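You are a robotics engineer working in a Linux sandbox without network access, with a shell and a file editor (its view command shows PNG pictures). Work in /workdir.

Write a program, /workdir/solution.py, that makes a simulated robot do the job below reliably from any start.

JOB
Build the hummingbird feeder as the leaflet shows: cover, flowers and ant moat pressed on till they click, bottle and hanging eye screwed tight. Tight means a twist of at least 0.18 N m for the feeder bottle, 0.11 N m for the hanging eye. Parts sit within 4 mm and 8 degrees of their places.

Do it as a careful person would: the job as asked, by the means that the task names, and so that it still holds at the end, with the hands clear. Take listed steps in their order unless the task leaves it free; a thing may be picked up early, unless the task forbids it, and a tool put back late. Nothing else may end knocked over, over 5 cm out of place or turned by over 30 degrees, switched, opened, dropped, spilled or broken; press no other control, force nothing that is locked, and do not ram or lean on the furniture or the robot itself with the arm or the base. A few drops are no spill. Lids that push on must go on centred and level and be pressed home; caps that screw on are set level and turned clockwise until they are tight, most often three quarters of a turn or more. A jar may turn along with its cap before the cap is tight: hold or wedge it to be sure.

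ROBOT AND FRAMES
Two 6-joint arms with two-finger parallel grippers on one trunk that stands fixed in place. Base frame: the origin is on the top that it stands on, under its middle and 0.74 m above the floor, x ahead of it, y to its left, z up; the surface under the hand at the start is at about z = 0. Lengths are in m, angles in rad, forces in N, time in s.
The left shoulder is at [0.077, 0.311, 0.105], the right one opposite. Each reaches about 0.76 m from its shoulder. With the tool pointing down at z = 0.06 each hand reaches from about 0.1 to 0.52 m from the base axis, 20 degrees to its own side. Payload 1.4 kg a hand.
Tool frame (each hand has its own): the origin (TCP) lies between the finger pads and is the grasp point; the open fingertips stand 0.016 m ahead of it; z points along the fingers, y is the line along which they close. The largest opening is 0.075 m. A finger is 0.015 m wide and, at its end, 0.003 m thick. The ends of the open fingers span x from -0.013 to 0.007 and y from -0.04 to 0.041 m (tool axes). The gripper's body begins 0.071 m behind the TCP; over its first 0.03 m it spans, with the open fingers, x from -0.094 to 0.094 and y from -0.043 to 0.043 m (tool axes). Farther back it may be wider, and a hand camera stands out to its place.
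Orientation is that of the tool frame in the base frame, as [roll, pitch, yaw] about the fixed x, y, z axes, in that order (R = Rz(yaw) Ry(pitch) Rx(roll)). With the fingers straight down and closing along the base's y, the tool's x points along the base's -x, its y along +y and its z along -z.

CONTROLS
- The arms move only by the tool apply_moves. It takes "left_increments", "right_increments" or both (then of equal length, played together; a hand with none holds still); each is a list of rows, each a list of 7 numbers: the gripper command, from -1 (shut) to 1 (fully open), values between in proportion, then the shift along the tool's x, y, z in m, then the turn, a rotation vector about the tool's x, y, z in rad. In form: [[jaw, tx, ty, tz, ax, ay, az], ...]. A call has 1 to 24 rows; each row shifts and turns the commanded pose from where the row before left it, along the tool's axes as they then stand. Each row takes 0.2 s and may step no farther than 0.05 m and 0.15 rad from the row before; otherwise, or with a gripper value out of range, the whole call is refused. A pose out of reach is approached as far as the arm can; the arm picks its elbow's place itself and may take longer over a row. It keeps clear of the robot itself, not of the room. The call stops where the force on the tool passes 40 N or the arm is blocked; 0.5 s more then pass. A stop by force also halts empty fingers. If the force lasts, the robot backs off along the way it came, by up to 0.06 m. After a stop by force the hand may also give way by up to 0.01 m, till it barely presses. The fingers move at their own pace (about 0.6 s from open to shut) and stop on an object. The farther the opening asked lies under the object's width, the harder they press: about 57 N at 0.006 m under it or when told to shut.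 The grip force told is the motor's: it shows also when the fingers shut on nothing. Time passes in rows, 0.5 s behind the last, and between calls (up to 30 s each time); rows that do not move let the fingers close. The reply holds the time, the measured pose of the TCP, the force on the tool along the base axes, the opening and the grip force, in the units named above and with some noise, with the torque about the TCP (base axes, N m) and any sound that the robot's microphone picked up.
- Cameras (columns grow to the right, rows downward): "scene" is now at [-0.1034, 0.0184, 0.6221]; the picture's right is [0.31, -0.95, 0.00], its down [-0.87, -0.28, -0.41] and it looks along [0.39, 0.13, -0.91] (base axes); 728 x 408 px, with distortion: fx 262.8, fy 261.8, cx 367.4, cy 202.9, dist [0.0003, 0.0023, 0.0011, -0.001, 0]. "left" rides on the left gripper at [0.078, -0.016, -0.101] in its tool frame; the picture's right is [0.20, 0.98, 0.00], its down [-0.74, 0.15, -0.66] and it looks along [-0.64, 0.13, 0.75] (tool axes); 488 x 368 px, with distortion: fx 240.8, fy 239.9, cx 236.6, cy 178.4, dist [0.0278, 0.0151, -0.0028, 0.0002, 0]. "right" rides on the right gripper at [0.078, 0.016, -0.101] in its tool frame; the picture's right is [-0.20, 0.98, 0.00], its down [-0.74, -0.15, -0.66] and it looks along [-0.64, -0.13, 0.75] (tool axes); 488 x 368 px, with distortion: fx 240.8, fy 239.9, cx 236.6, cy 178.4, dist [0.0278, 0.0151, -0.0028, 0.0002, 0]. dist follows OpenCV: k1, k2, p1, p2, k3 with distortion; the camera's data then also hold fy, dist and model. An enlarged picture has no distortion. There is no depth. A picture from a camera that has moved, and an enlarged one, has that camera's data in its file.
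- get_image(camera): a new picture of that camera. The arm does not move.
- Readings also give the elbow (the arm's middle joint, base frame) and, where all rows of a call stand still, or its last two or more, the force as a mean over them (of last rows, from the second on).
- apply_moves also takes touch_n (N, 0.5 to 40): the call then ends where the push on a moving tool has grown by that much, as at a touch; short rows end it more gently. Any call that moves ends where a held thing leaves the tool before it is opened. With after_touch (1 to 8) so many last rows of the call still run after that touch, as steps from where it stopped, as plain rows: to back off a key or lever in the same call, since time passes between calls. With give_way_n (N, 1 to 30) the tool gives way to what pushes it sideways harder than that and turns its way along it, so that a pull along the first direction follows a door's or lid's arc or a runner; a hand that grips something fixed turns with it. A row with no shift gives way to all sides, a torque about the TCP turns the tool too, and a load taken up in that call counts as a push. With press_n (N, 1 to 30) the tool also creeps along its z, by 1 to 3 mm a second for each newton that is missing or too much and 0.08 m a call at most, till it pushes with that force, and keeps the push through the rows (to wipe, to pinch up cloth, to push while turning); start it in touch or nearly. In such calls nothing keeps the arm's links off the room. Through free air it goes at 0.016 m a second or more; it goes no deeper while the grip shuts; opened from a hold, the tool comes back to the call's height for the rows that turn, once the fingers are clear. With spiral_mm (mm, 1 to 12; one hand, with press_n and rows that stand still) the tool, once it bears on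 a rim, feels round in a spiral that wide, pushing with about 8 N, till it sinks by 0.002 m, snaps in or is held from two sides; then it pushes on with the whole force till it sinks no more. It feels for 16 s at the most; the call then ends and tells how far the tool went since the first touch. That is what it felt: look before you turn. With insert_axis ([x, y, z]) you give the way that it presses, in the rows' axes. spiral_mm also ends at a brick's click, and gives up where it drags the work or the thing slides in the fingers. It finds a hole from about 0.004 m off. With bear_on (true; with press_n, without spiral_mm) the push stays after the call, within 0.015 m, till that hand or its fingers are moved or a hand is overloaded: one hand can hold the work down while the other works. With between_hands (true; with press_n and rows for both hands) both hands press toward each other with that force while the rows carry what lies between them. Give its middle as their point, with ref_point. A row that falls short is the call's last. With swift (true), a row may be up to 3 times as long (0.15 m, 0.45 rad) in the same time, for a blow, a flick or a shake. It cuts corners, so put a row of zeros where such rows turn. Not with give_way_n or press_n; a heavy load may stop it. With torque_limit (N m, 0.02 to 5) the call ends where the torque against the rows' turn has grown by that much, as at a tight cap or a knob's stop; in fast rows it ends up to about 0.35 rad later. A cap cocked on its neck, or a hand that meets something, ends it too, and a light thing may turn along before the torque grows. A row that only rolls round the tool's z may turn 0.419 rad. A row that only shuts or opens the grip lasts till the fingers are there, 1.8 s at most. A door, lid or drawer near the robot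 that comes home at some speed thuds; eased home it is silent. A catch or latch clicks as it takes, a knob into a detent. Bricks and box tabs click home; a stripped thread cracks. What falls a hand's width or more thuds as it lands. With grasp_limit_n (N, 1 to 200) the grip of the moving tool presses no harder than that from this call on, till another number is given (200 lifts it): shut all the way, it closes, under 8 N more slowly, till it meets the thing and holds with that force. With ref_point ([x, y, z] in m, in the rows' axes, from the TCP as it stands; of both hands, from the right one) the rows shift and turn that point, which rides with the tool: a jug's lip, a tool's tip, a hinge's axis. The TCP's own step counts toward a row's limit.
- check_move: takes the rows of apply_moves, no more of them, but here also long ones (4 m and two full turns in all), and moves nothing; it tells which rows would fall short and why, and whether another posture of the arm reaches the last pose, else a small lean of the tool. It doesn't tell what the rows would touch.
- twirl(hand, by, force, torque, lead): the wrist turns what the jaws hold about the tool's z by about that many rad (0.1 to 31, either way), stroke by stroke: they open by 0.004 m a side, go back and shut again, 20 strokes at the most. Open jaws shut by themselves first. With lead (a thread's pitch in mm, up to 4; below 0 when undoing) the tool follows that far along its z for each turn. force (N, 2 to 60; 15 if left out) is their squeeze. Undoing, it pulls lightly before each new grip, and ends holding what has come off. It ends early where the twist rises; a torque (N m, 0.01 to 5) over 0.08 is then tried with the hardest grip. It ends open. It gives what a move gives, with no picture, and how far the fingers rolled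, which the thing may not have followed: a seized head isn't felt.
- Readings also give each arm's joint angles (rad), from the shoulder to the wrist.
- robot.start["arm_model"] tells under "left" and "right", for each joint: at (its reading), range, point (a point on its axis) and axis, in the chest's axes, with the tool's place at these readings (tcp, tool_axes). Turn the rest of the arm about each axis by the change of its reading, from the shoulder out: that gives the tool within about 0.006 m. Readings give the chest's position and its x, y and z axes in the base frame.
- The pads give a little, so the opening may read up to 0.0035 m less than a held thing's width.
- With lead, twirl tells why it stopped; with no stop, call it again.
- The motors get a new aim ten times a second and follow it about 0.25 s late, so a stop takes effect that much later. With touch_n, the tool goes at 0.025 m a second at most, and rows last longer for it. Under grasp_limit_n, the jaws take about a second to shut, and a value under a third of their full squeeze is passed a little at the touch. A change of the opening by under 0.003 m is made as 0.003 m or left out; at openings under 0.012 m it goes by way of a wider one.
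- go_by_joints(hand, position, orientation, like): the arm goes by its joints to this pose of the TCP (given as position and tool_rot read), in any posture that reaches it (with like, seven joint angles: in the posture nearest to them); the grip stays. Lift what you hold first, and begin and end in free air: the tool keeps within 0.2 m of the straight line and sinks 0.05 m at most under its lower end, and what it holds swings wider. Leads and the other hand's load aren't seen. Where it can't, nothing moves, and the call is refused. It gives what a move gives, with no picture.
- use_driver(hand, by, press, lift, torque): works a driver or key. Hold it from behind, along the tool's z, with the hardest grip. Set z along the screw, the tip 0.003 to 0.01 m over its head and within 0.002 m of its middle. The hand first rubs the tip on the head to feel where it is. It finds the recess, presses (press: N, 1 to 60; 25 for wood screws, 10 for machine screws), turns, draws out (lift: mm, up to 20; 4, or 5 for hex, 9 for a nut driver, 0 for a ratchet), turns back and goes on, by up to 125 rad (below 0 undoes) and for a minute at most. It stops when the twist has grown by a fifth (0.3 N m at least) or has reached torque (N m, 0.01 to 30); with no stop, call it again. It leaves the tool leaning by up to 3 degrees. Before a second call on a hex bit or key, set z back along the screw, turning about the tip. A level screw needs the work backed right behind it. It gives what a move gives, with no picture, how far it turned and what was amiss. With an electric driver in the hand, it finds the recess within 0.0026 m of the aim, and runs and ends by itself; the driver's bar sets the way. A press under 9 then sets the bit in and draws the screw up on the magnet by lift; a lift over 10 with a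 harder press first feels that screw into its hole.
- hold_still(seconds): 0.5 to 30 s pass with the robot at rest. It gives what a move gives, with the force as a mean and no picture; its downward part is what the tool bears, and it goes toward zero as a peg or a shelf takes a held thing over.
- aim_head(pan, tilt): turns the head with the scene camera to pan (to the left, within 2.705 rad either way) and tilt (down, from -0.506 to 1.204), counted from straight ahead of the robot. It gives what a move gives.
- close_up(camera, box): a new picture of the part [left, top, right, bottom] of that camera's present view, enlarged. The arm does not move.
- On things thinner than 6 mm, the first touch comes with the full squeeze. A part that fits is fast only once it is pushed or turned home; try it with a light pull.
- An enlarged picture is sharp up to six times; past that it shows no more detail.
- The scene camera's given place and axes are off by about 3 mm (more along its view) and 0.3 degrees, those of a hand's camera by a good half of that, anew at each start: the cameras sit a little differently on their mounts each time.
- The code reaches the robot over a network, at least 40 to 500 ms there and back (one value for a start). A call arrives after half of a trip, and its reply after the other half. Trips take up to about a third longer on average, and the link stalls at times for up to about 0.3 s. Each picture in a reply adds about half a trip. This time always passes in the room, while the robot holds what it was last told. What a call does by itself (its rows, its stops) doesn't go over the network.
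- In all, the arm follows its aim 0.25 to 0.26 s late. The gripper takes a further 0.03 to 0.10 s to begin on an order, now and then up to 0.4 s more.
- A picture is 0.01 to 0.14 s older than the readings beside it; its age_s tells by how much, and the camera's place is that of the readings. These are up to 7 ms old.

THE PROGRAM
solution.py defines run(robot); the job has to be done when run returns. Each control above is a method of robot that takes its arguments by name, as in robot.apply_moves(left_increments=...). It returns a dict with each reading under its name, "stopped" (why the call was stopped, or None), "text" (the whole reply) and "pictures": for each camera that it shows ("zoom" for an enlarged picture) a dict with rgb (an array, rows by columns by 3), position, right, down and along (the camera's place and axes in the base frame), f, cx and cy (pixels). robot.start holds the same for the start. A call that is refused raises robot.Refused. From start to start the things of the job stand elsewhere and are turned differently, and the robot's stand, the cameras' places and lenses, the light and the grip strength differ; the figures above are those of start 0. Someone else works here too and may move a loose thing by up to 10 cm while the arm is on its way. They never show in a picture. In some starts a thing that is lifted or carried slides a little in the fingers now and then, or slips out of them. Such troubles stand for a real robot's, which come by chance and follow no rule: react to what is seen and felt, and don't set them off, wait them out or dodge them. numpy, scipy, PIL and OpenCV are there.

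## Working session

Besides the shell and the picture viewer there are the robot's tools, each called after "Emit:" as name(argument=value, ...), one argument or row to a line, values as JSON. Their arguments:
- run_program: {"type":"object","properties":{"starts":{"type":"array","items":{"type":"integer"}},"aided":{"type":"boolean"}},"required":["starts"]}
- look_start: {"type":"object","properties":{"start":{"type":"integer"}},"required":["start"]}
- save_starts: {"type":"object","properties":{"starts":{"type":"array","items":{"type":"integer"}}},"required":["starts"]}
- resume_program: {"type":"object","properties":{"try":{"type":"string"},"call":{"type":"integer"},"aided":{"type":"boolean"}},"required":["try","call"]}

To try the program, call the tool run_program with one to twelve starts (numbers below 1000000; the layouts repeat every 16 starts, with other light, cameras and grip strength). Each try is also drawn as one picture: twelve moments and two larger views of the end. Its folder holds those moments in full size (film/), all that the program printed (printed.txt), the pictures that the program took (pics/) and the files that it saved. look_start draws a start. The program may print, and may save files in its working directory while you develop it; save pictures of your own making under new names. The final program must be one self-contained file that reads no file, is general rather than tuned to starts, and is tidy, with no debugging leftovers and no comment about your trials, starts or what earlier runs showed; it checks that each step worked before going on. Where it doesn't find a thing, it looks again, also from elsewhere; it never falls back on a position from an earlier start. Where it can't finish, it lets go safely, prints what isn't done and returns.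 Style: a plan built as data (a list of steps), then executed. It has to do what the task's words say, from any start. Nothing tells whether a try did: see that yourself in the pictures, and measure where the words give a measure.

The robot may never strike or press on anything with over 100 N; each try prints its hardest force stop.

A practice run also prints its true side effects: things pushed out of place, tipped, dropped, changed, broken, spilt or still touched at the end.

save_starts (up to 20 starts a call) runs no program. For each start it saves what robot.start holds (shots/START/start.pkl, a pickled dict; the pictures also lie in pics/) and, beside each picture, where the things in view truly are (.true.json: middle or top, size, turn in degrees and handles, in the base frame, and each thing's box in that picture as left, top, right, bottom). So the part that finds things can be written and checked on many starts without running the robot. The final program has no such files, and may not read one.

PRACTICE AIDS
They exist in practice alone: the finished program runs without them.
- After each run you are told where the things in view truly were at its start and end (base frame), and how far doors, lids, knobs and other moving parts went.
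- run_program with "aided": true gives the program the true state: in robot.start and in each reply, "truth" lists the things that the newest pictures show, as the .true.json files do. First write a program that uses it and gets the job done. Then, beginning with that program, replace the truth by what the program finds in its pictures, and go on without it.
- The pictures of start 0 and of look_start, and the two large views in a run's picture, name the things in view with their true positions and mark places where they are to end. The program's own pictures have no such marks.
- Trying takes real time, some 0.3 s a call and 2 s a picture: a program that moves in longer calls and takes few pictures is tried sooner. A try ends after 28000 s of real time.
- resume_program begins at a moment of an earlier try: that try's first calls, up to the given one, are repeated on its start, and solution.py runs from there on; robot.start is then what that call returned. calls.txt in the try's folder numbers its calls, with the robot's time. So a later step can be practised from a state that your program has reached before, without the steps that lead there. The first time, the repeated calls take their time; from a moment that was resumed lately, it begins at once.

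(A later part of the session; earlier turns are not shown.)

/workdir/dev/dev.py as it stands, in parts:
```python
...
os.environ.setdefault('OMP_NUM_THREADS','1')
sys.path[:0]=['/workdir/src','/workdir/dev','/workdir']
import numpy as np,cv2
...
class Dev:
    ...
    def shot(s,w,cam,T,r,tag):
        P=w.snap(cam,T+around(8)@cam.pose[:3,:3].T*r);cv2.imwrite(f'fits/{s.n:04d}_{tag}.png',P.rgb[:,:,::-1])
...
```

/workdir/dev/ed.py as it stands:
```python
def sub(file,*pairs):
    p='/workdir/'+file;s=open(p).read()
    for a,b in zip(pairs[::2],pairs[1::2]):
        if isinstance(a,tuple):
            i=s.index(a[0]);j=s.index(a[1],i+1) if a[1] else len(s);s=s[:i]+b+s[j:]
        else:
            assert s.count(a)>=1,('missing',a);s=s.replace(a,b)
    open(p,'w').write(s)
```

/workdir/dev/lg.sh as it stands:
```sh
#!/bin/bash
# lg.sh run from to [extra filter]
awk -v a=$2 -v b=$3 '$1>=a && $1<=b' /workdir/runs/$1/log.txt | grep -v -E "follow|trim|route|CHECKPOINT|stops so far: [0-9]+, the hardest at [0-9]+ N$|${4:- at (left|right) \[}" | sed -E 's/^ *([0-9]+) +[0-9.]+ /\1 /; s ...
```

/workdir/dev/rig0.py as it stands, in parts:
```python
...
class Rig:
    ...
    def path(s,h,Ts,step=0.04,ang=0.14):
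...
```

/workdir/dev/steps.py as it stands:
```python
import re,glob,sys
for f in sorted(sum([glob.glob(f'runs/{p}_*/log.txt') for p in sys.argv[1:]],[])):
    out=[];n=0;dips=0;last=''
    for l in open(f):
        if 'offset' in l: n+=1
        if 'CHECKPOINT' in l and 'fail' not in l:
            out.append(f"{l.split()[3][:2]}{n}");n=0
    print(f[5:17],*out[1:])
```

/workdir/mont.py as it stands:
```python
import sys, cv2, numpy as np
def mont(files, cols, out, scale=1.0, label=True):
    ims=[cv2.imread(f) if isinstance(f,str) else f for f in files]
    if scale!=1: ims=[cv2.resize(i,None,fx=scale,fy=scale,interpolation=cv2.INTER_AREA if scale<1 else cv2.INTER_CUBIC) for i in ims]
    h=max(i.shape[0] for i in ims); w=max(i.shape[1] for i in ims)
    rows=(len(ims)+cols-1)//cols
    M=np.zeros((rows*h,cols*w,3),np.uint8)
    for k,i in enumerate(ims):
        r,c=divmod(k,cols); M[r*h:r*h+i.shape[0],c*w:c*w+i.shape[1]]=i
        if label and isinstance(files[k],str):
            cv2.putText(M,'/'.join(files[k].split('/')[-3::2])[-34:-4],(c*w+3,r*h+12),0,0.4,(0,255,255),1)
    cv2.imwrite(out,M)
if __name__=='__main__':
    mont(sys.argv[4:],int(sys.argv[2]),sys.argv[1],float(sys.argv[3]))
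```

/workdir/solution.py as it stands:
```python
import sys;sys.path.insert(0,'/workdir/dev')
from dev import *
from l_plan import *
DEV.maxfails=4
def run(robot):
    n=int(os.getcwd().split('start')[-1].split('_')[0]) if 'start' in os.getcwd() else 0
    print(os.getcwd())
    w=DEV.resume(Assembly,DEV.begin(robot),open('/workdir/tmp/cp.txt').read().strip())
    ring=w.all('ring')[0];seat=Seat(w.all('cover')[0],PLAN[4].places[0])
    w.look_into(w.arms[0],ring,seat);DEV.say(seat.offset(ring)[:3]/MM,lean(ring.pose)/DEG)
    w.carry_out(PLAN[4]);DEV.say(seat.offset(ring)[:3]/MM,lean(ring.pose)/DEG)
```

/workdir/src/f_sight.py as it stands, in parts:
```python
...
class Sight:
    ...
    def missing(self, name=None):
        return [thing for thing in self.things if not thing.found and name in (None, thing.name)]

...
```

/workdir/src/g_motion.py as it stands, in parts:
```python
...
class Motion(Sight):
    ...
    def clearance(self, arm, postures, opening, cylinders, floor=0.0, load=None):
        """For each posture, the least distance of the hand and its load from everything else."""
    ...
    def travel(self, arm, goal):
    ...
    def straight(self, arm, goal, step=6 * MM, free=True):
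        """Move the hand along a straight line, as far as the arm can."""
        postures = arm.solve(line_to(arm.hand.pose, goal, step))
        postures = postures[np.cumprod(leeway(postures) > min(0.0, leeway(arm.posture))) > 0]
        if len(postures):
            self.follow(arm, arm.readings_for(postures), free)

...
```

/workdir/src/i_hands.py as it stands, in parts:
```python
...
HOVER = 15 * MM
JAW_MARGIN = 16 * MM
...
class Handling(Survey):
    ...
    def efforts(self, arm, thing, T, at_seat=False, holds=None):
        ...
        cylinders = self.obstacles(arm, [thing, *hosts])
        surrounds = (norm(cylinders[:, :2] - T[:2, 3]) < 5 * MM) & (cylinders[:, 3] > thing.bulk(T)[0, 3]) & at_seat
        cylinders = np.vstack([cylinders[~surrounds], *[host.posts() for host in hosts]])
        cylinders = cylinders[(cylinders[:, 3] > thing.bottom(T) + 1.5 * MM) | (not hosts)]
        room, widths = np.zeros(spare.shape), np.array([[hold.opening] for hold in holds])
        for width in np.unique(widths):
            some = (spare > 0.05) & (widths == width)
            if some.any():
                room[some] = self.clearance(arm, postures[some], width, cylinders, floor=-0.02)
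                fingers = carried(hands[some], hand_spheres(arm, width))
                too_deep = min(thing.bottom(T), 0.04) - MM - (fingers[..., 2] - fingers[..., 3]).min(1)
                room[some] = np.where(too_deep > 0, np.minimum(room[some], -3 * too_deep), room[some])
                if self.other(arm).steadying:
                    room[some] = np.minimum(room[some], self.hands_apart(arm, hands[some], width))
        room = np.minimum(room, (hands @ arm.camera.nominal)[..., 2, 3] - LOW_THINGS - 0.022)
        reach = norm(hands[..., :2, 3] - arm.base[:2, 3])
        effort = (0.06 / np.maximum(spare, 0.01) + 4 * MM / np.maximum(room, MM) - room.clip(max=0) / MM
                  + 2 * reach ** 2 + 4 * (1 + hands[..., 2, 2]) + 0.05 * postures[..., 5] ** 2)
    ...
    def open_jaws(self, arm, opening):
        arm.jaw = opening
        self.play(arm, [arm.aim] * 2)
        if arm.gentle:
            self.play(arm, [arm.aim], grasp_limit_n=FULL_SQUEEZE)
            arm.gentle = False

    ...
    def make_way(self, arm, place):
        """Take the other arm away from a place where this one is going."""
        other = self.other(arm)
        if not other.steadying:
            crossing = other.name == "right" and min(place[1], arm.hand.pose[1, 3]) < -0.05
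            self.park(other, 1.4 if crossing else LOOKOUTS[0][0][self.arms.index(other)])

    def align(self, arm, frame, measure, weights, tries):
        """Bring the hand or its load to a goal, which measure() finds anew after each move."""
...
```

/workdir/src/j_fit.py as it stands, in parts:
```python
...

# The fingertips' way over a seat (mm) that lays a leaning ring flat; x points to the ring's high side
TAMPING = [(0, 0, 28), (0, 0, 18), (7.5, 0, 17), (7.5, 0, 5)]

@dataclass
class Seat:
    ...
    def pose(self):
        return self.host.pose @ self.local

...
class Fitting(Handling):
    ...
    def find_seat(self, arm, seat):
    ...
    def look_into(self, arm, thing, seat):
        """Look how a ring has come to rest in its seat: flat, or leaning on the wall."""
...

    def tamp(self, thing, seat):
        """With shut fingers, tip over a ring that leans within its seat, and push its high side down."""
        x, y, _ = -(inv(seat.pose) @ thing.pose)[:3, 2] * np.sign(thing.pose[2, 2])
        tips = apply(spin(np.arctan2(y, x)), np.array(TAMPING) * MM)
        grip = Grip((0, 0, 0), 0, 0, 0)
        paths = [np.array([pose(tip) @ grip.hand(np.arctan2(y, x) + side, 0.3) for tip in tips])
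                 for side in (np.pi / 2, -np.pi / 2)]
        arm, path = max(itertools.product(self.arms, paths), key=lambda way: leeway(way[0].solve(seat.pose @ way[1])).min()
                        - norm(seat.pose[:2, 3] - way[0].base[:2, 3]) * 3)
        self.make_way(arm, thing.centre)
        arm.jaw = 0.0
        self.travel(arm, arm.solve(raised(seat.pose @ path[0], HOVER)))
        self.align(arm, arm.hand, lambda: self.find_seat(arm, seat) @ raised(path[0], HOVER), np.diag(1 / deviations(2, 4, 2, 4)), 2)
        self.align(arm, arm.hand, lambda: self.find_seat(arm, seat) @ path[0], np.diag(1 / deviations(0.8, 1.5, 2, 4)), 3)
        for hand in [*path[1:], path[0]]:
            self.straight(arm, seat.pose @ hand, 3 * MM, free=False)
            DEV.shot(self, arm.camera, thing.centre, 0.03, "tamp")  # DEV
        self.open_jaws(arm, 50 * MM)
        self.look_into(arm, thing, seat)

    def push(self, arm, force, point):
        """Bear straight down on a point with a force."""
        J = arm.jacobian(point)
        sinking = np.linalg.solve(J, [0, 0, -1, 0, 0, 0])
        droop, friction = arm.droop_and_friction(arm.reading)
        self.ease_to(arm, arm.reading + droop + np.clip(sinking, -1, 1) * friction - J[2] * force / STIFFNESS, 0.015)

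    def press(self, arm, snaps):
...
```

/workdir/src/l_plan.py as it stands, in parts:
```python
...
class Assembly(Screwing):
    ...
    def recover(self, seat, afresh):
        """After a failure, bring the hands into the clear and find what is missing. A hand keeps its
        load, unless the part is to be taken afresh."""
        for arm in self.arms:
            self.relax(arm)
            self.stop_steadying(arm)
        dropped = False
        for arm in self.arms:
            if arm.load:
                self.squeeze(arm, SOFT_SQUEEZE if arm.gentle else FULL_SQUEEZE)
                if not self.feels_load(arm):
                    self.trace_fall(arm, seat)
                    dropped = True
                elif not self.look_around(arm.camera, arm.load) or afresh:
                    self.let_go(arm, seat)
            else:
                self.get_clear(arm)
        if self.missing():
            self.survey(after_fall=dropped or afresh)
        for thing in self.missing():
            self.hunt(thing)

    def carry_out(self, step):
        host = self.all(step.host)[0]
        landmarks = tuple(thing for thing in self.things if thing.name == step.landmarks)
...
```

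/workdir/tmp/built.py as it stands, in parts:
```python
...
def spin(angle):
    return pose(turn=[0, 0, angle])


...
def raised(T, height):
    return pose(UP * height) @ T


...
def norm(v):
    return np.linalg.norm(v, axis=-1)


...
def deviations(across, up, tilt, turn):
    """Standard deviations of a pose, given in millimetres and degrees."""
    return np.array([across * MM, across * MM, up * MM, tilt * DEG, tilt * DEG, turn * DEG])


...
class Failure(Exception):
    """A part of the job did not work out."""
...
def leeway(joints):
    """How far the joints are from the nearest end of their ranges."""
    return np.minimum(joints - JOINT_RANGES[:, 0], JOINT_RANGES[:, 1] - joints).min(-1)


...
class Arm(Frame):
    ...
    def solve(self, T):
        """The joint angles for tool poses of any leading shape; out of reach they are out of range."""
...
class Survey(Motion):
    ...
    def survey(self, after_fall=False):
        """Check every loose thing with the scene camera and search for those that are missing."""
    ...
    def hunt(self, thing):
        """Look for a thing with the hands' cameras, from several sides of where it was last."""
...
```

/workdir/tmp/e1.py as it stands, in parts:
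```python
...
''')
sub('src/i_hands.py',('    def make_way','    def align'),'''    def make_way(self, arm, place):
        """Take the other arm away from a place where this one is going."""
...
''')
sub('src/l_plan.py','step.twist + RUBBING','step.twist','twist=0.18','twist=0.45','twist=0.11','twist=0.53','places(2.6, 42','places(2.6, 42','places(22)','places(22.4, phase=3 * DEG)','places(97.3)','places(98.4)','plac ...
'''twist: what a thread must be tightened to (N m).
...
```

Emit:
resume_program(
  try="035_start55",
  call=590,
)

```text
start 55: the program crashed; ended at 885 s after 94 calls; force stops 0; side effects: none; picture: runs/038_start55/film.png
truly, at the start (base frame, m): float valve middle [0.084, 0.066, 0.009], turned -103.0 degrees; perch middle [0.357, -0.022, 0.005], turned -173.0 degrees; perch middle [0.222, 0.009, 0.005], turned 172.0 degrees; perch middle [0.352, -0.131, 0.005], turned 163.0 degrees; perch middle [0.472, -0.145, 0.005], turned -166.0 degrees; sealing ring middle [0.291, 0.348, 0.023], turned -105.0 degrees; feeder cover middle [0.195, -0.13, 0.014], turned -101.0 degrees; flower port middle [0.255, 0.504, 0.016], turned -105.0 degrees; flower port middle [0.241, 0.451, 0.016], turned -105.0 degrees; flower port middle [0.227, 0.398, 0.016], turned -105.0 degrees; flower port middle [0.212, 0.345, 0.016], turned -105.0 degrees; feeder bottle middle [0.32, 0.458, 0.059], turned -105.0 degrees; ant moat middle [0.218, -0.27, 0.017], turned -85.0 degrees; hanging eye middle [0.306, 0.405, 0.026], turned -105.0 degrees; parts board middle [0.279, 0.42, 0.011], turned -105.0 degrees; feeder dish middle [0.288, 0.15, 0.02], turned -90.0 degrees
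truly, at the end (base frame, m): float valve middle [0.288, 0.15, 0.019], turned 76.0 degrees; perch middle [0.287, 0.071, 0.023], turned -90.0 degrees; perch middle [0.366, 0.15, 0.023], turned 0.0 degrees; perch middle [0.209, 0.15, 0.023], turned 180.0 degrees; perch middle [0.287, 0.229, 0.023], turned 90.0 degrees; sealing ring middle [0.285, 0.151, 0.048], turned -60.0 degrees; feeder cover middle [0.288, 0.15, 0.042], turned -87.0 degrees; flower port middle [0.315, 0.182, 0.04], turned -162.0 degrees; flower port middle [0.26, 0.119, 0.04], turned -162.0 degrees; flower port middle [0.256, 0.178, 0.04], turned 108.0 degrees; flower port middle [0.319, 0.122, 0.04], turned 168.0 degrees; feeder bottle middle [0.322, 0.459, 0.059], turned -105.0 degrees; ant moat middle [0.218, -0.27, 0.017], turned -85.0 degrees; hanging eye middle [0.308, 0.406, 0.026], turned -105.0 degrees; feeder dish middle [0.288, 0.15, 0.02], turned -90.0 degrees; leaflet middle [0.555, 0.149, 0.133], turned -99.0 degrees
/workdir/runs/038_start55
[-1.6 5.3 10.4] 47.17
FAILURE the ring does not sit in its place
FAILURE the ring does not sit in its place
FAILURE the ring does not sit in its place
FAILURE the ring does not sit in its place
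too many failures
```

```bash
cd /workdir && W=130 bash dev/lg.sh 038_start55 590 618 'xxxx' | head -40; python3 mont.py tmp/m.png 4 0.45 $(ls runs/038_start55/fits/*tamp.png | head -12)
```

```text
591 .look left cover sup 0.86 818 sur 0 d [0.1 0.0 0.0] [-0.0 -0.0 0.0] at [-0.4 0.2 22.5] 0.14
593 .look left ring sup 0.74 138 sur 7 d [-0.7 0.5 -3.4] [2.8 -8.0 -2.3] at [1.9 5.2 20.6] 47.17
593 [-1.6 5.3 10.4] 47.17
594 ..  at left [290.3 157.7 98.4] F [1.1 -0.9 0.6] M [1.0 -5.0 1.0] w 0.00
595 .look left cover sup 0.92 676 sur 2 d [-0.3 -0.6 -0.2] [-0.2 -0.0 -0.0] at [-0.4 0.2 22.5] 0.15
595   align [0.4 0.1 -0.7] [-0.3 0.1 0.1] [0.2 0.0 -0.2 -0.2 0.1 0.0]
596 .look left cover sup 0.93 688 sur 0 d [0.0 -0.0 0.0] [-0.1 -0.0 -0.0] at [-0.4 0.2 22.5] 0.15
596   align [0.4 0.1 -15.7] [-0.3 0.1 0.1] [0.5 0.2 -10.5 -0.2 0.1 0.0]
597 ..  at left [289.9 157.3 84.1] F [1.5 -0.8 1.5] M [3.0 6.0 3.0] w 0.00
598 ..  at left [290.7 157.5 82.1] F [-1.7 -0.3 0.1] M [4.0 -5.0 8.0] w 0.00
599 .look left cover sup 0.92 655 sur 1 d [0.1 -0.1 -0.3] [-0.1 0.0 0.1] at [-0.4 0.2 22.5] 0.15
599   align [0.3 -0.1 0.9] [-0.3 0.3 0.9] [0.4 -0.1 0.6 -0.1 0.2 0.2]
600 ..  at left [290.5 157.4 73.1] F [-1.7 -0.3 0.6] M [5.0 0.0 0.0] w 0.00
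602 ..  at left [286.2 159.0 73.4] F [2.2 -1.1 0.7] M [9.0 2.0 -7.0] w 0.00
604 ..  at left [288.2 156.6 60.8] F [1.1 -0.1 0.3] M [-4.0 0.0 -2.0] w 0.00
606 ..  at left [290.8 157.3 83.2] F [-2.4 1.3 -1.7] M [-1.0 -1.0 -3.0] w 0.00
608 ..  at left [290.8 157.2 83.3] F [-1.8 1.0 -1.4] M [-4.0 0.0 6.0] w 50.50
609 .look left cover sup 0.92 669 sur 2 d [-0.2 -0.1 -0.5] [-0.1 0.0 0.1] at [-0.4 0.2 22.5] 0.15
611 .look left ring sup 0.88 247 sur 5 d [-0.2 -0.2 -0.1] [3.7 2.5 17.9] at [1.2 4.0 18.1] 46.93
611 FAILURE the ring does not sit in its place
615 ..  at left [290.9 156.6 82.8] F [-0.5 0.3 -0.1] M [0.0 0.0 -1.0] w 50.50
616 ..  at right [287.5 -299.4 174.0] F [0.6 -0.2 0.6] M [-1.0 2.0 -2.0] w 17.80
617 ..  at left [290.8 157.3 98.2] F [-0.9 0.4 -1.5] M [-2.0 -6.0 -2.0] w 0.00
618 .look left cover sup 0.91 702 sur 1 d [0.0 -0.2 0.5] [0.0 -0.0 -0.0] at [-0.4 0.2 22.5] 0.15
618   align [0.0 -0.3 -0.4] [-0.1 0.2 -0.2] [0.0 -0.1 -0.1 -0.1 0.1 -0.0]
```

View /workdir/tmp/m.png

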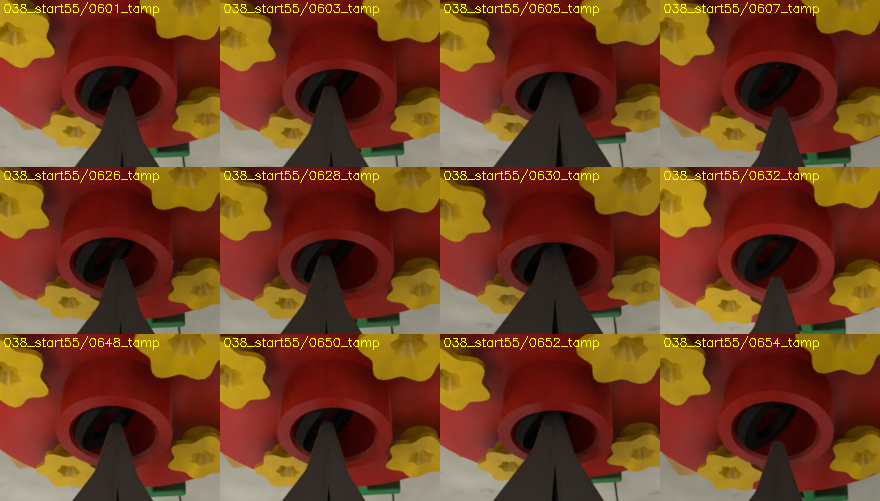

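```bash
cd /workdir && python3 mont.py tmp/m.png 3 0.9 runs/038_start55/fits/0601_tamp.png runs/038_start55/fits/0603_tamp.png runs/038_start55/fits/0605_tamp.png runs/038_start55/fits/0607_tamp.png && python3 - <<'EOF'
import cv2,numpy as np
m=cv2.imread('/workdir/tmp/m.png');a=cv2.resize(cv2.imread('/workdir/runs/038_start55/fits/0611_ring.jpg'),(439,331));m[331:662,439:878]=a
cv2.imwrite('/workdir/tmp/m.png',(255*(m/255)**0.6).astype(np.uint8))
EOF
```

```text
(no output)
```

View /workdir/tmp/m.png

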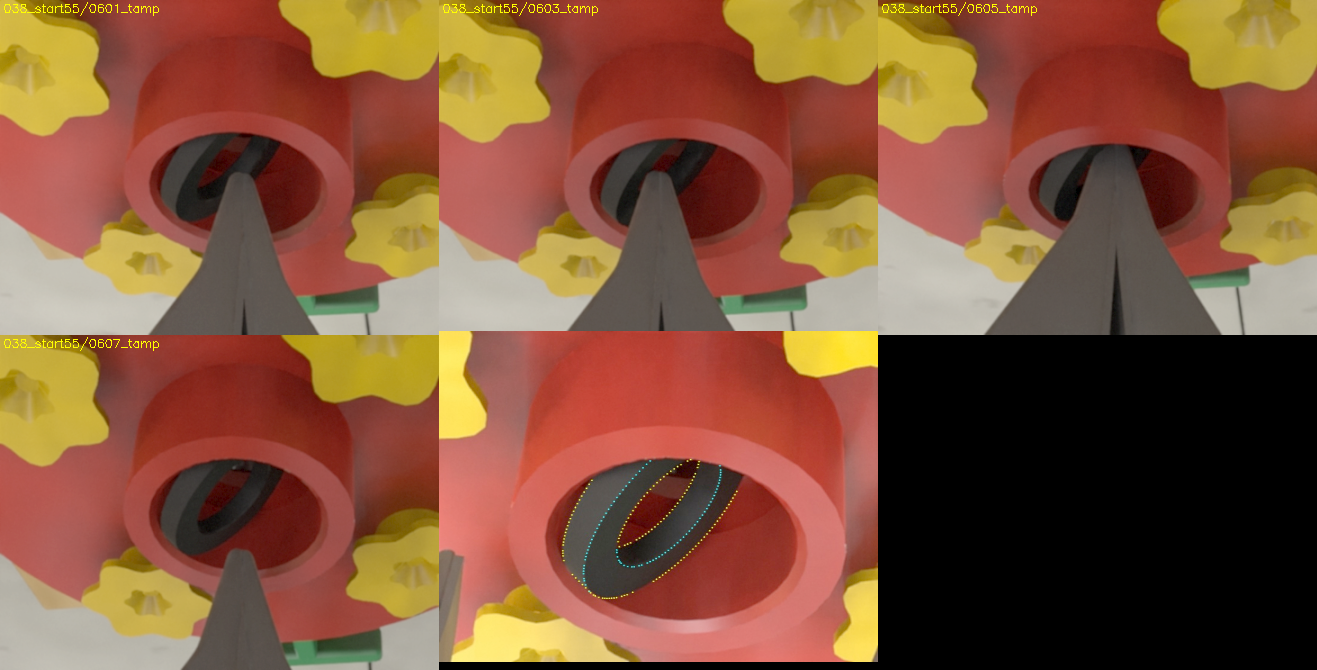

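```bash
cd /workdir && sed -i 's/^TAMPING = .*/TAMPING = [(10.5, 0, 28), (10.5, 0, 15), (9, 0, 3)]/' src/j_fit.py && sed -i 's/maxfails=4/maxfails=2/' solution.py
```

```text
(no output)
```

Emit:
resume_program(
  try="035_start55",
  call=590,
)

```text
start 55: the program crashed; ended at 831 s after 45 calls; force stops 0; side effects: none; picture: runs/039_start55/film.png
truly, at the start (base frame, m): float valve middle [0.084, 0.066, 0.009], turned -103.0 degrees; perch middle [0.357, -0.022, 0.005], turned -173.0 degrees; perch middle [0.222, 0.009, 0.005], turned 172.0 degrees; perch middle [0.352, -0.131, 0.005], turned 163.0 degrees; perch middle [0.472, -0.145, 0.005], turned -166.0 degrees; sealing ring middle [0.291, 0.348, 0.023], turned -105.0 degrees; feeder cover middle [0.195, -0.13, 0.014], turned -101.0 degrees; flower port middle [0.255, 0.504, 0.016], turned -105.0 degrees; flower port middle [0.241, 0.451, 0.016], turned -105.0 degrees; flower port middle [0.227, 0.398, 0.016], turned -105.0 degrees; flower port middle [0.212, 0.345, 0.016], turned -105.0 degrees; feeder bottle middle [0.32, 0.458, 0.059], turned -105.0 degrees; ant moat middle [0.218, -0.27, 0.017], turned -85.0 degrees; hanging eye middle [0.306, 0.405, 0.026], turned -105.0 degrees; parts board middle [0.279, 0.42, 0.011], turned -105.0 degrees; feeder dish middle [0.288, 0.15, 0.02], turned -90.0 degrees
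truly, at the end (base frame, m): float valve middle [0.288, 0.15, 0.019], turned 76.0 degrees; perch middle [0.287, 0.071, 0.023], turned -90.0 degrees; perch middle [0.366, 0.15, 0.023], turned 0.0 degrees; perch middle [0.209, 0.15, 0.023], turned 180.0 degrees; perch middle [0.287, 0.229, 0.023], turned 90.0 degrees; sealing ring middle [0.285, 0.151, 0.048], turned -59.0 degrees; feeder cover middle [0.287, 0.15, 0.042], turned -87.0 degrees; flower port middle [0.315, 0.181, 0.04], turned -162.0 degrees; flower port middle [0.26, 0.119, 0.04], turned -162.0 degrees; flower port middle [0.256, 0.178, 0.04], turned 108.0 degrees; flower port middle [0.319, 0.122, 0.04], turned 168.0 degrees; feeder bottle middle [0.322, 0.459, 0.059], turned -105.0 degrees; ant moat middle [0.218, -0.27, 0.017], turned -85.0 degrees; hanging eye middle [0.308, 0.406, 0.026], turned -105.0 degrees; feeder dish middle [0.287, 0.15, 0.02], turned -90.0 degrees; leaflet middle [0.555, 0.149, 0.133], turned -99.0 degrees
/workdir/runs/039_start55
[-2.4 4.7 9.9] 47.15
FAILURE the ring does not sit in its place
FAILURE the ring does not sit in its place
too many failures
```

```bash
cd /workdir && W=130 bash dev/lg.sh 039_start55 597 640 'xxxx' | grep -v "look left cover" | head -40; python3 mont.py tmp/m.png 3 0.6 $(ls runs/039_start55/fits/*tamp.png | head -6)
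```

```text
597 ..  at left [280.3 161.8 84.3] F [1.0 -1.3 0.8] M [5.0 2.0 6.0] w 0.00
598 ..  at left [279.7 161.2 84.2] F [-1.3 -0.3 -0.6] M [2.0 2.0 -4.0] w 0.00
599 ..  at left [280.9 162.4 83.4] F [-1.2 0.4 -0.2] M [3.0 -4.0 -1.0] w 0.00
600 ..  at left [281.3 161.3 83.5] F [-1.7 0.4 -0.2] M [2.0 1.0 -1.0] w 0.00
601   align [0.1 0.2 -0.4] [-0.2 0.3 -0.0] [0.2 0.3 -0.3 -0.1 0.2 -0.0]
602 ..  at left [281.1 160.4 72.2] F [-3.0 0.8 1.3] M [7.0 -2.0 6.0] w 0.00
604 ..  at left [287.3 157.4 60.6] F [0.4 0.2 2.1] M [0.0 5.0 0.0] w 0.00
606 ..  at left [281.2 161.1 84.3] F [-0.8 2.1 -2.3] M [-5.0 -5.0 -5.0] w 0.00
608 ..  at left [280.9 161.3 84.3] F [-0.6 0.9 -1.9] M [-3.0 0.0 0.0] w 50.50
611 .look left ring sup 0.83 249 sur 6 d [-0.0 -0.7 -0.3] [13.4 -11.1 7.7] at [0.6 3.9 17.7] 44.79
611 FAILURE the ring does not sit in its place
615 ..  at left [281.1 161.4 84.6] F [-1.0 1.1 -1.3] M [-2.0 -2.0 -6.0] w 50.50
616 ..  at right [287.6 -299.5 173.9] F [0.4 -0.1 0.6] M [-2.0 4.0 0.0] w 17.80
617 ..  at left [281.0 160.9 97.8] F [-0.7 1.2 -1.8] M [-4.0 -1.0 0.0] w 0.00
618   align [0.3 0.5 0.3] [-0.1 0.0 0.3] [0.1 0.2 0.1 -0.0 0.0 0.1]
619   align [0.2 0.5 -14.7] [-0.1 0.0 0.3] [0.3 0.6 -9.8 -0.0 0.0 0.1]
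620 ..  at left [280.0 161.2 84.7] F [0.7 -1.1 0.9] M [-2.0 7.0 5.0] w 0.00
621 ..  at left [281.1 161.2 83.4] F [-0.3 0.2 -0.5] M [1.0 1.0 0.0] w 0.00
622   align [0.2 0.5 -0.4] [-0.0 0.1 0.2] [0.2 0.6 -0.3 -0.0 0.1 0.0]
623 ..  at left [281.0 160.6 73.2] F [0.4 -0.4 2.4] M [10.0 2.0 -1.0] w 0.00
625 ..  at left [288.2 156.5 61.7] F [0.2 -0.7 1.0] M [2.0 1.0 7.0] w 0.00
627 ..  at left [281.3 161.7 83.6] F [0.0 -1.0 -1.5] M [1.0 -4.0 1.0] w 0.00
629 ..  at left [281.2 161.9 83.5] F [-0.9 -0.1 -1.9] M [0.0 -7.0 2.0] w 49.80
632 .look left ring sup 0.88 254 sur 2 d [-0.1 0.5 -0.3] [5.5 8.4 -3.6] at [2.0 3.6 18.8] 45.96
632 FAILURE the ring does not sit in its place
```

View /workdir/tmp/m.png

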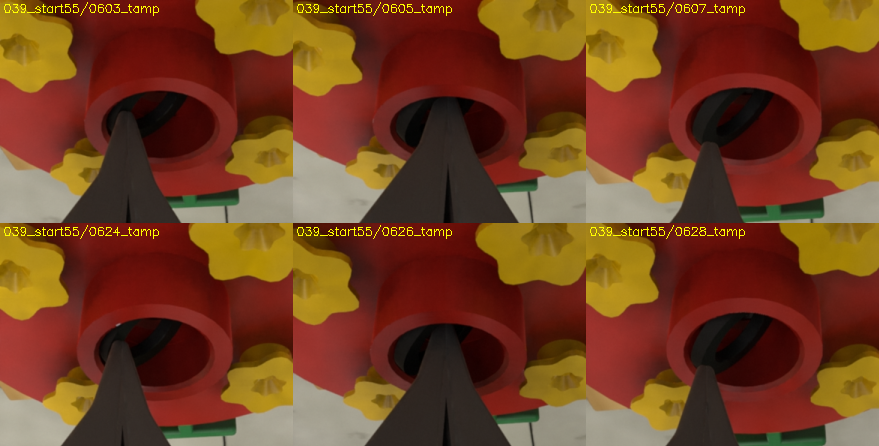

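```bash
cd /workdir && python3 - <<'EOF'
import cv2,numpy as np
ims=[cv2.resize(cv2.imread(f'/workdir/runs/039_start55/fits/0{n}_tamp.png')[110:310,120:400],None,fx=1.5,fy=1.5,interpolation=cv2.INTER_CUBIC) for n in (603,605,607)]
cv2.imwrite('/workdir/tmp/m.png',(255*(np.hstack(ims)/255)**0.5).astype(np.uint8))
EOF
```

```text
(no output)
```

View /workdir/tmp/m.png

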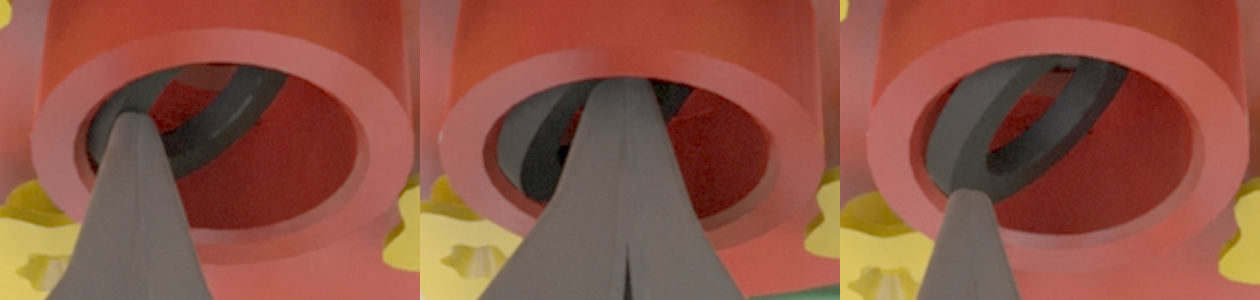

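```bash
cd /workdir && cat > tmp/e.py <<'EOF'
import sys;sys.path.insert(0,'/workdir/dev')
from ed import sub
sub('src/j_fit.py',("# The fingertips' way over",'@dataclass'),'',
('    def tamp(self','    def push('),'''    def tamp(self, thing, seat):
        """With shut fingers, push down the high side of a ring that leans within its seat. The fingers
        slide down the wall with their straight edge, or as nearly so as an arm can turn."""
        x, y, _ = -(inv(seat.pose) @ thing.pose)[:3, 2] * np.sign(thing.pose[2, 2])
        hands = [spin(np.arctan2(y, x)) @ pose([(13 - 2.5 * abs(np.sin(turn))) * MM, 0, 28 * MM], [0, -0.45, 0])
                 @ spin(np.pi + turn) @ DOWN @ pose(turn=[0, -0.34, 0]) @ pose([-5 * MM, 0, -FINGERTIP])
                 for turn in sorted(np.arange(-1.6, 1.61, 0.1), key=abs)]
        arms = sorted(self.arms, key=lambda arm: norm(thing.centre - arm.base[:3, 3]))
        ways = [(arm, hand) for hand in hands for arm in arms
                if leeway(arm.solve(seat.pose @ raised(hand, HOVER / 2)) + arm.reading - arm.posture) > 0.12]
        if not ways:
            raise Failure(f"neither hand can get at the {thing.name}")
        arm, hand = ways[0]
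        DEV.say("tamp", arm.name, [h is hand for h in hands].index(True) / 20)  # DEV
        self.make_way(arm, thing.centre)
        arm.jaw = 0.0
        self.travel(arm, arm.solve(seat.pose @ raised(hand, HOVER)))
        for height, across in ((HOVER, 2), (0.0, 0.7)):
            self.align(arm, arm.hand, lambda: self.find_seat(arm, seat) @ raised(hand, height),
                       np.diag(1 / deviations(across, 2, 2, 4)), 3)
        for height in (-12 * MM, -18 * MM, -25 * MM, 0.0):
            self.straight(arm, seat.pose @ raised(hand, height), 3 * MM, free=False)
            DEV.shot(self, arm.camera, thing.centre, 0.022, "tamp")  # DEV
        self.open_jaws(arm, 50 * MM)
        self.look_into(arm, thing, seat)

''')
EOF
python3 tmp/e.py
```

```text
(no output)
```

Emit:
resume_program(
  try="035_start55",
  call=590,
)

```text
start 55: the program ran to its end; ended at 806 s after 22 calls; force stops 0; side effects: none; picture: runs/040_start55/film.png
truly, at the start (base frame, m): float valve middle [0.084, 0.066, 0.009], turned -103.0 degrees; perch middle [0.357, -0.022, 0.005], turned -173.0 degrees; perch middle [0.222, 0.009, 0.005], turned 172.0 degrees; perch middle [0.352, -0.131, 0.005], turned 163.0 degrees; perch middle [0.472, -0.145, 0.005], turned -166.0 degrees; sealing ring middle [0.291, 0.348, 0.023], turned -105.0 degrees; feeder cover middle [0.195, -0.13, 0.014], turned -101.0 degrees; flower port middle [0.255, 0.504, 0.016], turned -105.0 degrees; flower port middle [0.241, 0.451, 0.016], turned -105.0 degrees; flower port middle [0.227, 0.398, 0.016], turned -105.0 degrees; flower port middle [0.212, 0.345, 0.016], turned -105.0 degrees; feeder bottle middle [0.32, 0.458, 0.059], turned -105.0 degrees; ant moat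 middle [0.218, -0.27, 0.017], turned -85.0 degrees; hanging eye middle [0.306, 0.405, 0.026], turned -105.0 degrees; parts board middle [0.279, 0.42, 0.011], turned -105.0 degrees; feeder dish middle [0.288, 0.15, 0.02], turned -90.0 degrees
truly, at the end (base frame, m): float valve middle [0.288, 0.15, 0.019], turned 76.0 degrees; perch middle [0.287, 0.071, 0.023], turned -90.0 degrees; perch middle [0.366, 0.151, 0.023], turned 0.0 degrees; perch middle [0.209, 0.15, 0.023], turned 180.0 degrees; perch middle [0.287, 0.229, 0.023], turned 90.0 degrees; sealing ring middle [0.287, 0.151, 0.04], turned -53.0 degrees; feeder cover middle [0.288, 0.15, 0.042], turned -87.0 degrees; flower port middle [0.315, 0.182, 0.04], turned -162.0 degrees; flower port middle [0.26, 0.119, 0.04], turned -162.0 degrees; flower port middle [0.256, 0.178, 0.04], turned 108.0 degrees; flower port middle [0.319, 0.123, 0.04], turned 168.0 degrees; ant moat middle [0.218, -0.27, 0.017], turned -85.0 degrees; feeder dish middle [0.288, 0.15, 0.02], turned -90.0 degrees; leaflet middle [0.555, 0.149, 0.133], turned -99.0 degrees; parts board middle [0.281, 0.421, 0.011], turned -105.0 degrees
/workdir/runs/040_start55
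[-1.2 5.4 10.3] 47.16
tamp left 0.00
[0.1 0.5 -1.1] 2.40
```

```bash
cd /workdir && W=130 bash dev/lg.sh 040_start55 597 640 'xxxx' | grep -v "look left cover" | head -20; python3 mont.py tmp/m.png 4 0.6 $(ls runs/040_start55/fits/*tamp.png | head -4); echo /workdir/runs/035_start60/cp_fail572.pkl > tmp/cp.txt
```

```text
597 ..  at left [281.7 155.4 81.9] F [-0.2 0.0 0.5] M [0.0 2.0 5.0] w 0.00
598 ..  at left [282.6 154.3 81.7] F [0.5 0.2 -0.2] M [-4.0 -2.0 -1.0] w 0.00
599 ..  at left [283.3 155.4 81.3] F [-0.4 -0.1 -0.6] M [-3.0 2.0 0.0] w 0.00
600   align [0.2 -0.0 -0.1] [-0.0 0.5 0.2] [0.3 -0.0 -0.0 -0.0 0.2 0.1]
601 ..  at left [281.8 156.0 73.2] F [-2.1 0.7 3.0] M [1.0 -1.0 1.0] w 0.00
603 ..  at left [282.8 154.9 70.9] F [2.0 -2.3 10.6] M [3.0 19.0 1.0] w 0.00
605 ..  at left [283.3 155.1 58.9] F [0.3 0.6 1.5] M [2.0 4.0 -5.0] w 0.00
607 ..  at left [283.0 155.8 81.5] F [-0.1 -1.0 -0.9] M [1.0 -3.0 1.0] w 0.00
609 ..  at left [283.1 155.9 81.4] F [0.9 -0.6 -1.2] M [-1.0 -1.0 2.0] w 50.50
612 .look left ring sup 0.78 202 sur 2 d [-0.0 -1.0 0.4] [-2.6 0.1 -0.2] at [0.1 0.5 9.1] 2.40
612 [0.1 0.5 -1.1] 2.40
```

View /workdir/tmp/m.png

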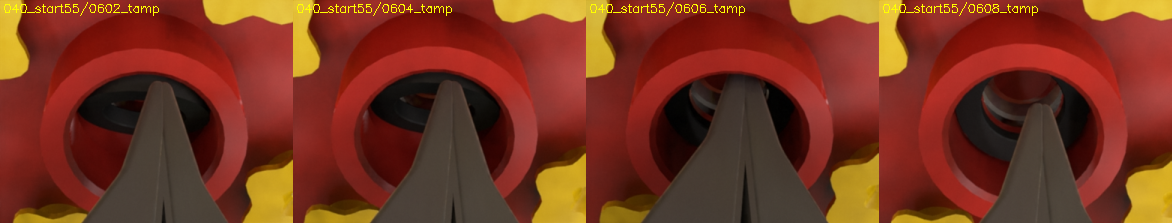

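Emit:
resume_program(
  try="035_start60",
  call=572,
)

```text
start 60: the program ran to its end; ended at 897 s after 47 calls; force stops 0; side effects: none; picture: runs/041_start60/film.png
truly, at the start (base frame, m): float valve middle [0.118, 0.009, 0.009], turned -56.0 degrees; perch middle [0.336, 0.007, 0.005], turned -137.0 degrees; perch middle [0.364, -0.073, 0.005], turned -162.0 degrees; perch middle [0.412, -0.162, 0.005], turned -158.0 degrees; perch middle [0.323, -0.28, 0.005], turned -168.0 degrees; sealing ring middle [0.399, 0.315, 0.023], turned -92.0 degrees; feeder cover middle [0.222, -0.136, 0.014], turned -76.0 degrees; flower port middle [0.33, 0.46, 0.016], turned -92.0 degrees; flower port middle [0.327, 0.405, 0.016], turned -92.0 degrees; flower port middle [0.325, 0.35, 0.016], turned -92.0 degrees; flower port middle [0.323, 0.295, 0.016], turned -92.0 degrees; feeder bottle middle [0.403, 0.43, 0.059], turned -92.0 degrees; ant moat middle [0.237, -0.289, 0.017], turned -89.0 degrees; hanging eye middle [0.401, 0.375, 0.026], turned -92.0 degrees; parts board middle [0.372, 0.383, 0.011], turned -92.0 degrees; feeder dish middle [0.288, 0.15, 0.02], turned -90.0 degrees
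truly, at the end (base frame, m): float valve middle [0.288, 0.15, 0.019], turned 3.0 degrees; perch middle [0.367, 0.149, 0.023], turned 0.0 degrees; perch middle [0.21, 0.15, 0.023], turned -180.0 degrees; perch middle [0.288, 0.228, 0.023], turned 90.0 degrees; perch middle [0.288, 0.071, 0.023], turned -90.0 degrees; sealing ring middle [0.289, 0.149, 0.04], turned -176.0 degrees; feeder cover middle [0.289, 0.149, 0.042], turned 3.0 degrees; flower port middle [0.257, 0.177, 0.04], turned 108.0 degrees; flower port middle [0.261, 0.118, 0.04], turned 18.0 degrees; flower port middle [0.32, 0.122, 0.04], turned -72.0 degrees; flower port middle [0.316, 0.181, 0.04], turned -42.0 degrees; feeder bottle middle [0.404, 0.431, 0.059], turned -92.0 degrees; ant moat middle [0.237, -0.289, 0.017], turned -89.0 degrees; hanging eye middle [0.401, 0.376, 0.026], turned -92.0 degrees; feeder dish middle [0.289, 0.149, 0.02], turned -90.0 degrees; parts board middle [0.372, 0.385, 0.011], turned -93.0 degrees
/workdir/runs/041_start60
[0.6 4.8 8.2] 56.49
tamp left 1.05
FAILURE the ring does not sit in its place
tamp left 0.85
[-0.4 -0.8 -1.2] 2.49
```

```bash
cd /workdir && W=130 bash dev/lg.sh 041_start60 572 640 'xxxx' | grep -v "look left cover" | head -30; python3 mont.py tmp/m.png 4 0.6 $(ls runs/041_start60/fits/*tamp.png | head -8)
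```

```text
575 .look left ring sup 0.86 304 sur 2 d [0.3 0.7 0.5] [1.4 -6.5 -6.8] at [-3.6 -3.2 18.4] 56.49
575 [0.6 4.8 8.2] 56.49
575 tamp left 1.05
576 ..  at left [266.8 142.7 93.7] F [1.5 -1.4 1.9] M [-4.0 8.0 -7.0] w 0.00
577 ..  at left [292.4 146.8 96.4] F [1.6 -2.6 2.7] M [-1.0 7.0 -7.0] w 0.00
578   align [-0.9 0.7 -0.5] [0.1 0.0 -0.1] [-0.4 0.3 -0.3 0.1 0.0 -0.0]
579   align [-0.9 0.7 -15.6] [0.1 0.0 -0.1] [-1.2 1.0 -7.8 0.0 0.0 -0.0]
580 ..  at left [289.9 147.3 80.1] F [1.6 -0.6 0.0] M [0.0 6.0 -2.0] w 0.00
581 ..  at left [291.2 147.5 80.6] F [0.3 -0.2 -1.0] M [1.0 5.0 -3.0] w 0.00
582 ..  at left [291.5 147.4 80.6] F [-0.9 0.4 -0.4] M [-1.0 -1.0 -3.0] w 0.00
583   align [0.6 -0.7 0.9] [0.1 0.4 -0.0] [0.9 -0.9 0.4 0.1 0.2 -0.0]
584 ..  at left [295.4 142.9 74.0] F [1.5 0.1 2.7] M [7.0 3.0 -2.0] w 0.00
586 ..  at left [297.3 143.0 72.5] F [-1.4 -0.9 7.7] M [3.0 2.0 6.0] w 0.00
588 ..  at left [297.4 143.1 71.9] F [-3.9 3.1 10.9] M [-1.0 7.0 -6.0] w 0.00
590 ..  at left [293.4 146.6 82.8] F [0.3 0.7 -1.5] M [-4.0 -1.0 0.0] w 0.00
592 ..  at left [293.4 146.6 82.8] F [0.6 0.2 -1.7] M [-6.0 -4.0 -1.0] w 49.90
595 .look left ring sup 0.82 278 sur 4 d [0.1 -0.1 -2.0] [8.3 -3.1 4.9] at [-4.1 -2.1 19.3] 48.89
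595 FAILURE the ring does not sit in its place
599 ..  at left [292.8 147.2 82.8] F [1.4 -0.6 -0.4] M [2.0 0.0 -2.0] w 49.90
600 ..  at right [289.0 -299.6 175.8] F [0.9 0.0 -0.3] M [-4.0 -1.0 -1.0] w 17.90
601 ..  at left [293.2 146.8 91.1] F [1.2 -0.5 -0.4] M [-2.0 -2.0 -3.0] w 49.90
601 tamp left 0.85
602 ..  at left [292.3 145.8 97.3] F [-2.8 1.4 -2.8] M [-2.0 -5.0 5.0] w 0.00
603   align [-0.3 0.5 -0.7] [0.1 -0.0 0.2] [-0.2 0.3 -0.4 0.1 -0.0 0.1]
604   align [-0.3 0.5 -15.7] [0.1 -0.0 0.2] [-0.4 0.7 -7.8 0.1 -0.0 0.1]
605 ..  at left [290.2 146.7 82.3] F [0.6 -0.3 1.2] M [-1.0 9.0 -2.0] w 0.00
606 ..  at left [291.4 145.7 82.6] F [-1.4 0.2 0.0] M [3.0 0.0 -4.0] w 0.00
607   align [0.1 -0.1 -1.3] [0.1 0.4 0.3] [0.2 -0.1 -0.6 0.0 0.2 0.1]
608 ..  at left [292.7 146.7 74.0] F [-1.7 2.8 2.9] M [0.0 2.0 -3.0] w 0.00
610 ..  at left [293.8 145.5 70.2] F [-1.3 0.0 4.5] M [-3.0 4.0 6.0] w 0.00
```

View /workdir/tmp/m.png

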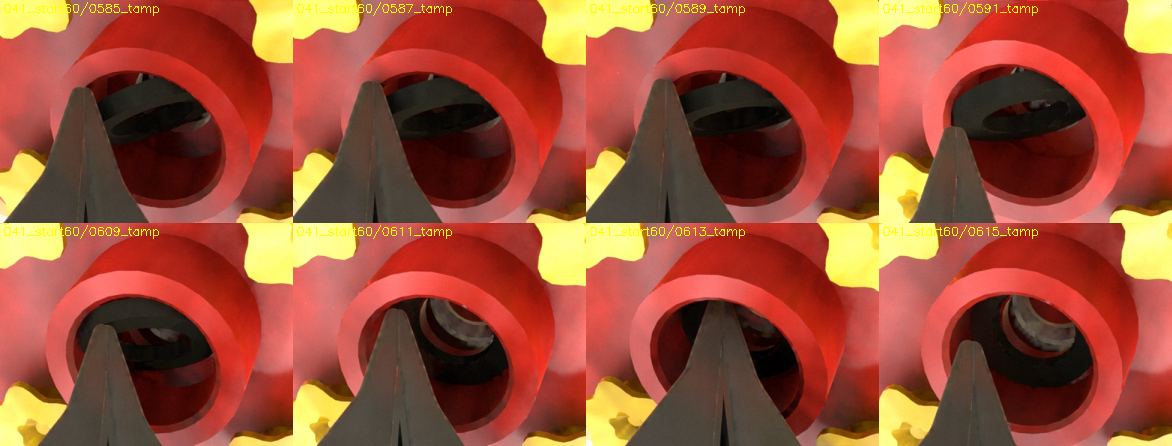

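```bash
cd /workdir && cat > tmp/e.py <<'EOF'
import sys;sys.path.insert(0,'/workdir/dev')
from ed import sub
sub('src/j_fit.py','(13 - 2.5 * abs','(13 - 3 * abs',
'''        for height in (-12 * MM, -18 * MM, -25 * MM, 0.0):
            self.straight(arm, seat.pose @ raised(hand, height), 3 * MM, free=False)
            DEV.shot(self, arm.camera, thing.centre, 0.022, "tamp")  # DEV
''','''        for height in (-27 * MM, 0.0):
            self.straight(arm, seat.pose @ raised(hand, height), 3 * MM, free=False)
''')
sub('src/i_hands.py','''                room[some] = self.clearance(arm, postures[some], width, cylinders, floor=-0.02)
''','''                room[some] = np.min([self.clearance(arm, postures[some], opening, cylinders, floor=-0.02)
                                     for opening in [width] + [width - JAW_MARGIN] * bool(hosts)], 0)
''')
sub('src/l_plan.py','''        if self.missing():
            self.survey(''','''        for thing in self.missing():
            if thing.parent:
                self.hunt(thing)
        if self.missing():
            self.survey(''')
EOF
python3 tmp/e.py; grep -H FAILURE runs/035_*/log.txt | grep -v -E "start(55|60).*ring" | sed -E 's/runs.035_start//; s/.log.txt: */ /' | cut -c1-100; python3 dev/steps.py 035
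```

```text
55 112  163.9 FAILURE the left arm was stopped on its way
63 267  402.9 FAILURE the right hand cannot bring the perch to its place
63 275  410.3 FAILURE the right hand cannot bring the perch to its place
63 622  860.1 FAILURE the flower did not enter its seat
63 742  985.4 FAILURE the flower did not enter its seat
63 812 1091.1 FAILURE the left arm was stopped on its way
79 585  717.9 FAILURE the flower did not enter its seat
79 696  812.9 FAILURE the flower did not enter its seat
79 775  924.1 FAILURE the left arm was stopped on its way
79 1102 1394.9 FAILURE the fingers did not close on the moat
79 1153 1468.5 FAILURE the fingers did not close on the moat
79 1195 1534.5 FAILURE the moat is not where it was
79 1214 1558.4 FAILURE the moat is not where it was
79 1281 1665.1 FAILURE the left hand cannot bring the eye to its place
79 1321 1715.5 FAILURE the left hand cannot bring the eye to its place
035_start51/ va5 pe15 pe7 pe5 pe6 co5 fl5 fl5 fl4 fl5 ri4 bo11 mo15 ey20
035_start55/ va9 pe9 pe6 pe6 pe5 co5 fl6 fl7 fl5 fl5
035_start56/ va6 pe6 pe6 pe6 pe6 co5 fl5 fl5 fl5 fl5 ri3 bo10 mo5 ey24
035_start57/ va6 pe5 pe21 pe6 pe6 co5 fl5 fl4 fl4 fl5 ri3 bo11 mo7 ey25
035_start58/ va5 pe6 pe5 pe12 pe5 co5 fl5 fl5 fl7 fl4 ri3 bo10 mo7 ey22
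035_start60/ va6 pe6 pe7 pe6 pe6 co5 fl5 fl5 fl5 fl4
035_start61/ va7 pe5 pe6 pe10 pe6 co5 fl5 fl8 fl5 fl5 ri3 bo10 mo6 ey39
035_start62/ va6 pe6 pe12 pe6 pe7 co5 fl5 fl5 fl4 fl5 ri4 bo10 mo12 ey36
035_start63/ va5 pe6 pe5 pe6 pe6 co5 fl5 fl6 fl7 fl57 ri2 bo12 mo5 ey20
035_start77/ va6 pe9 pe6 pe10 pe5 co4 fl5 fl4 fl5 fl5 ri2 bo10 mo18 ey21
035_start78/ va5 pe5 pe6 pe7 pe6 co5 fl5 fl4 fl4 fl6 ri3 bo11 mo14 ey21
035_start79/ va7 pe8 pe5 pe6 pe6 co5 fl5 fl5 fl6 fl58 ri4 bo12 mo5
```

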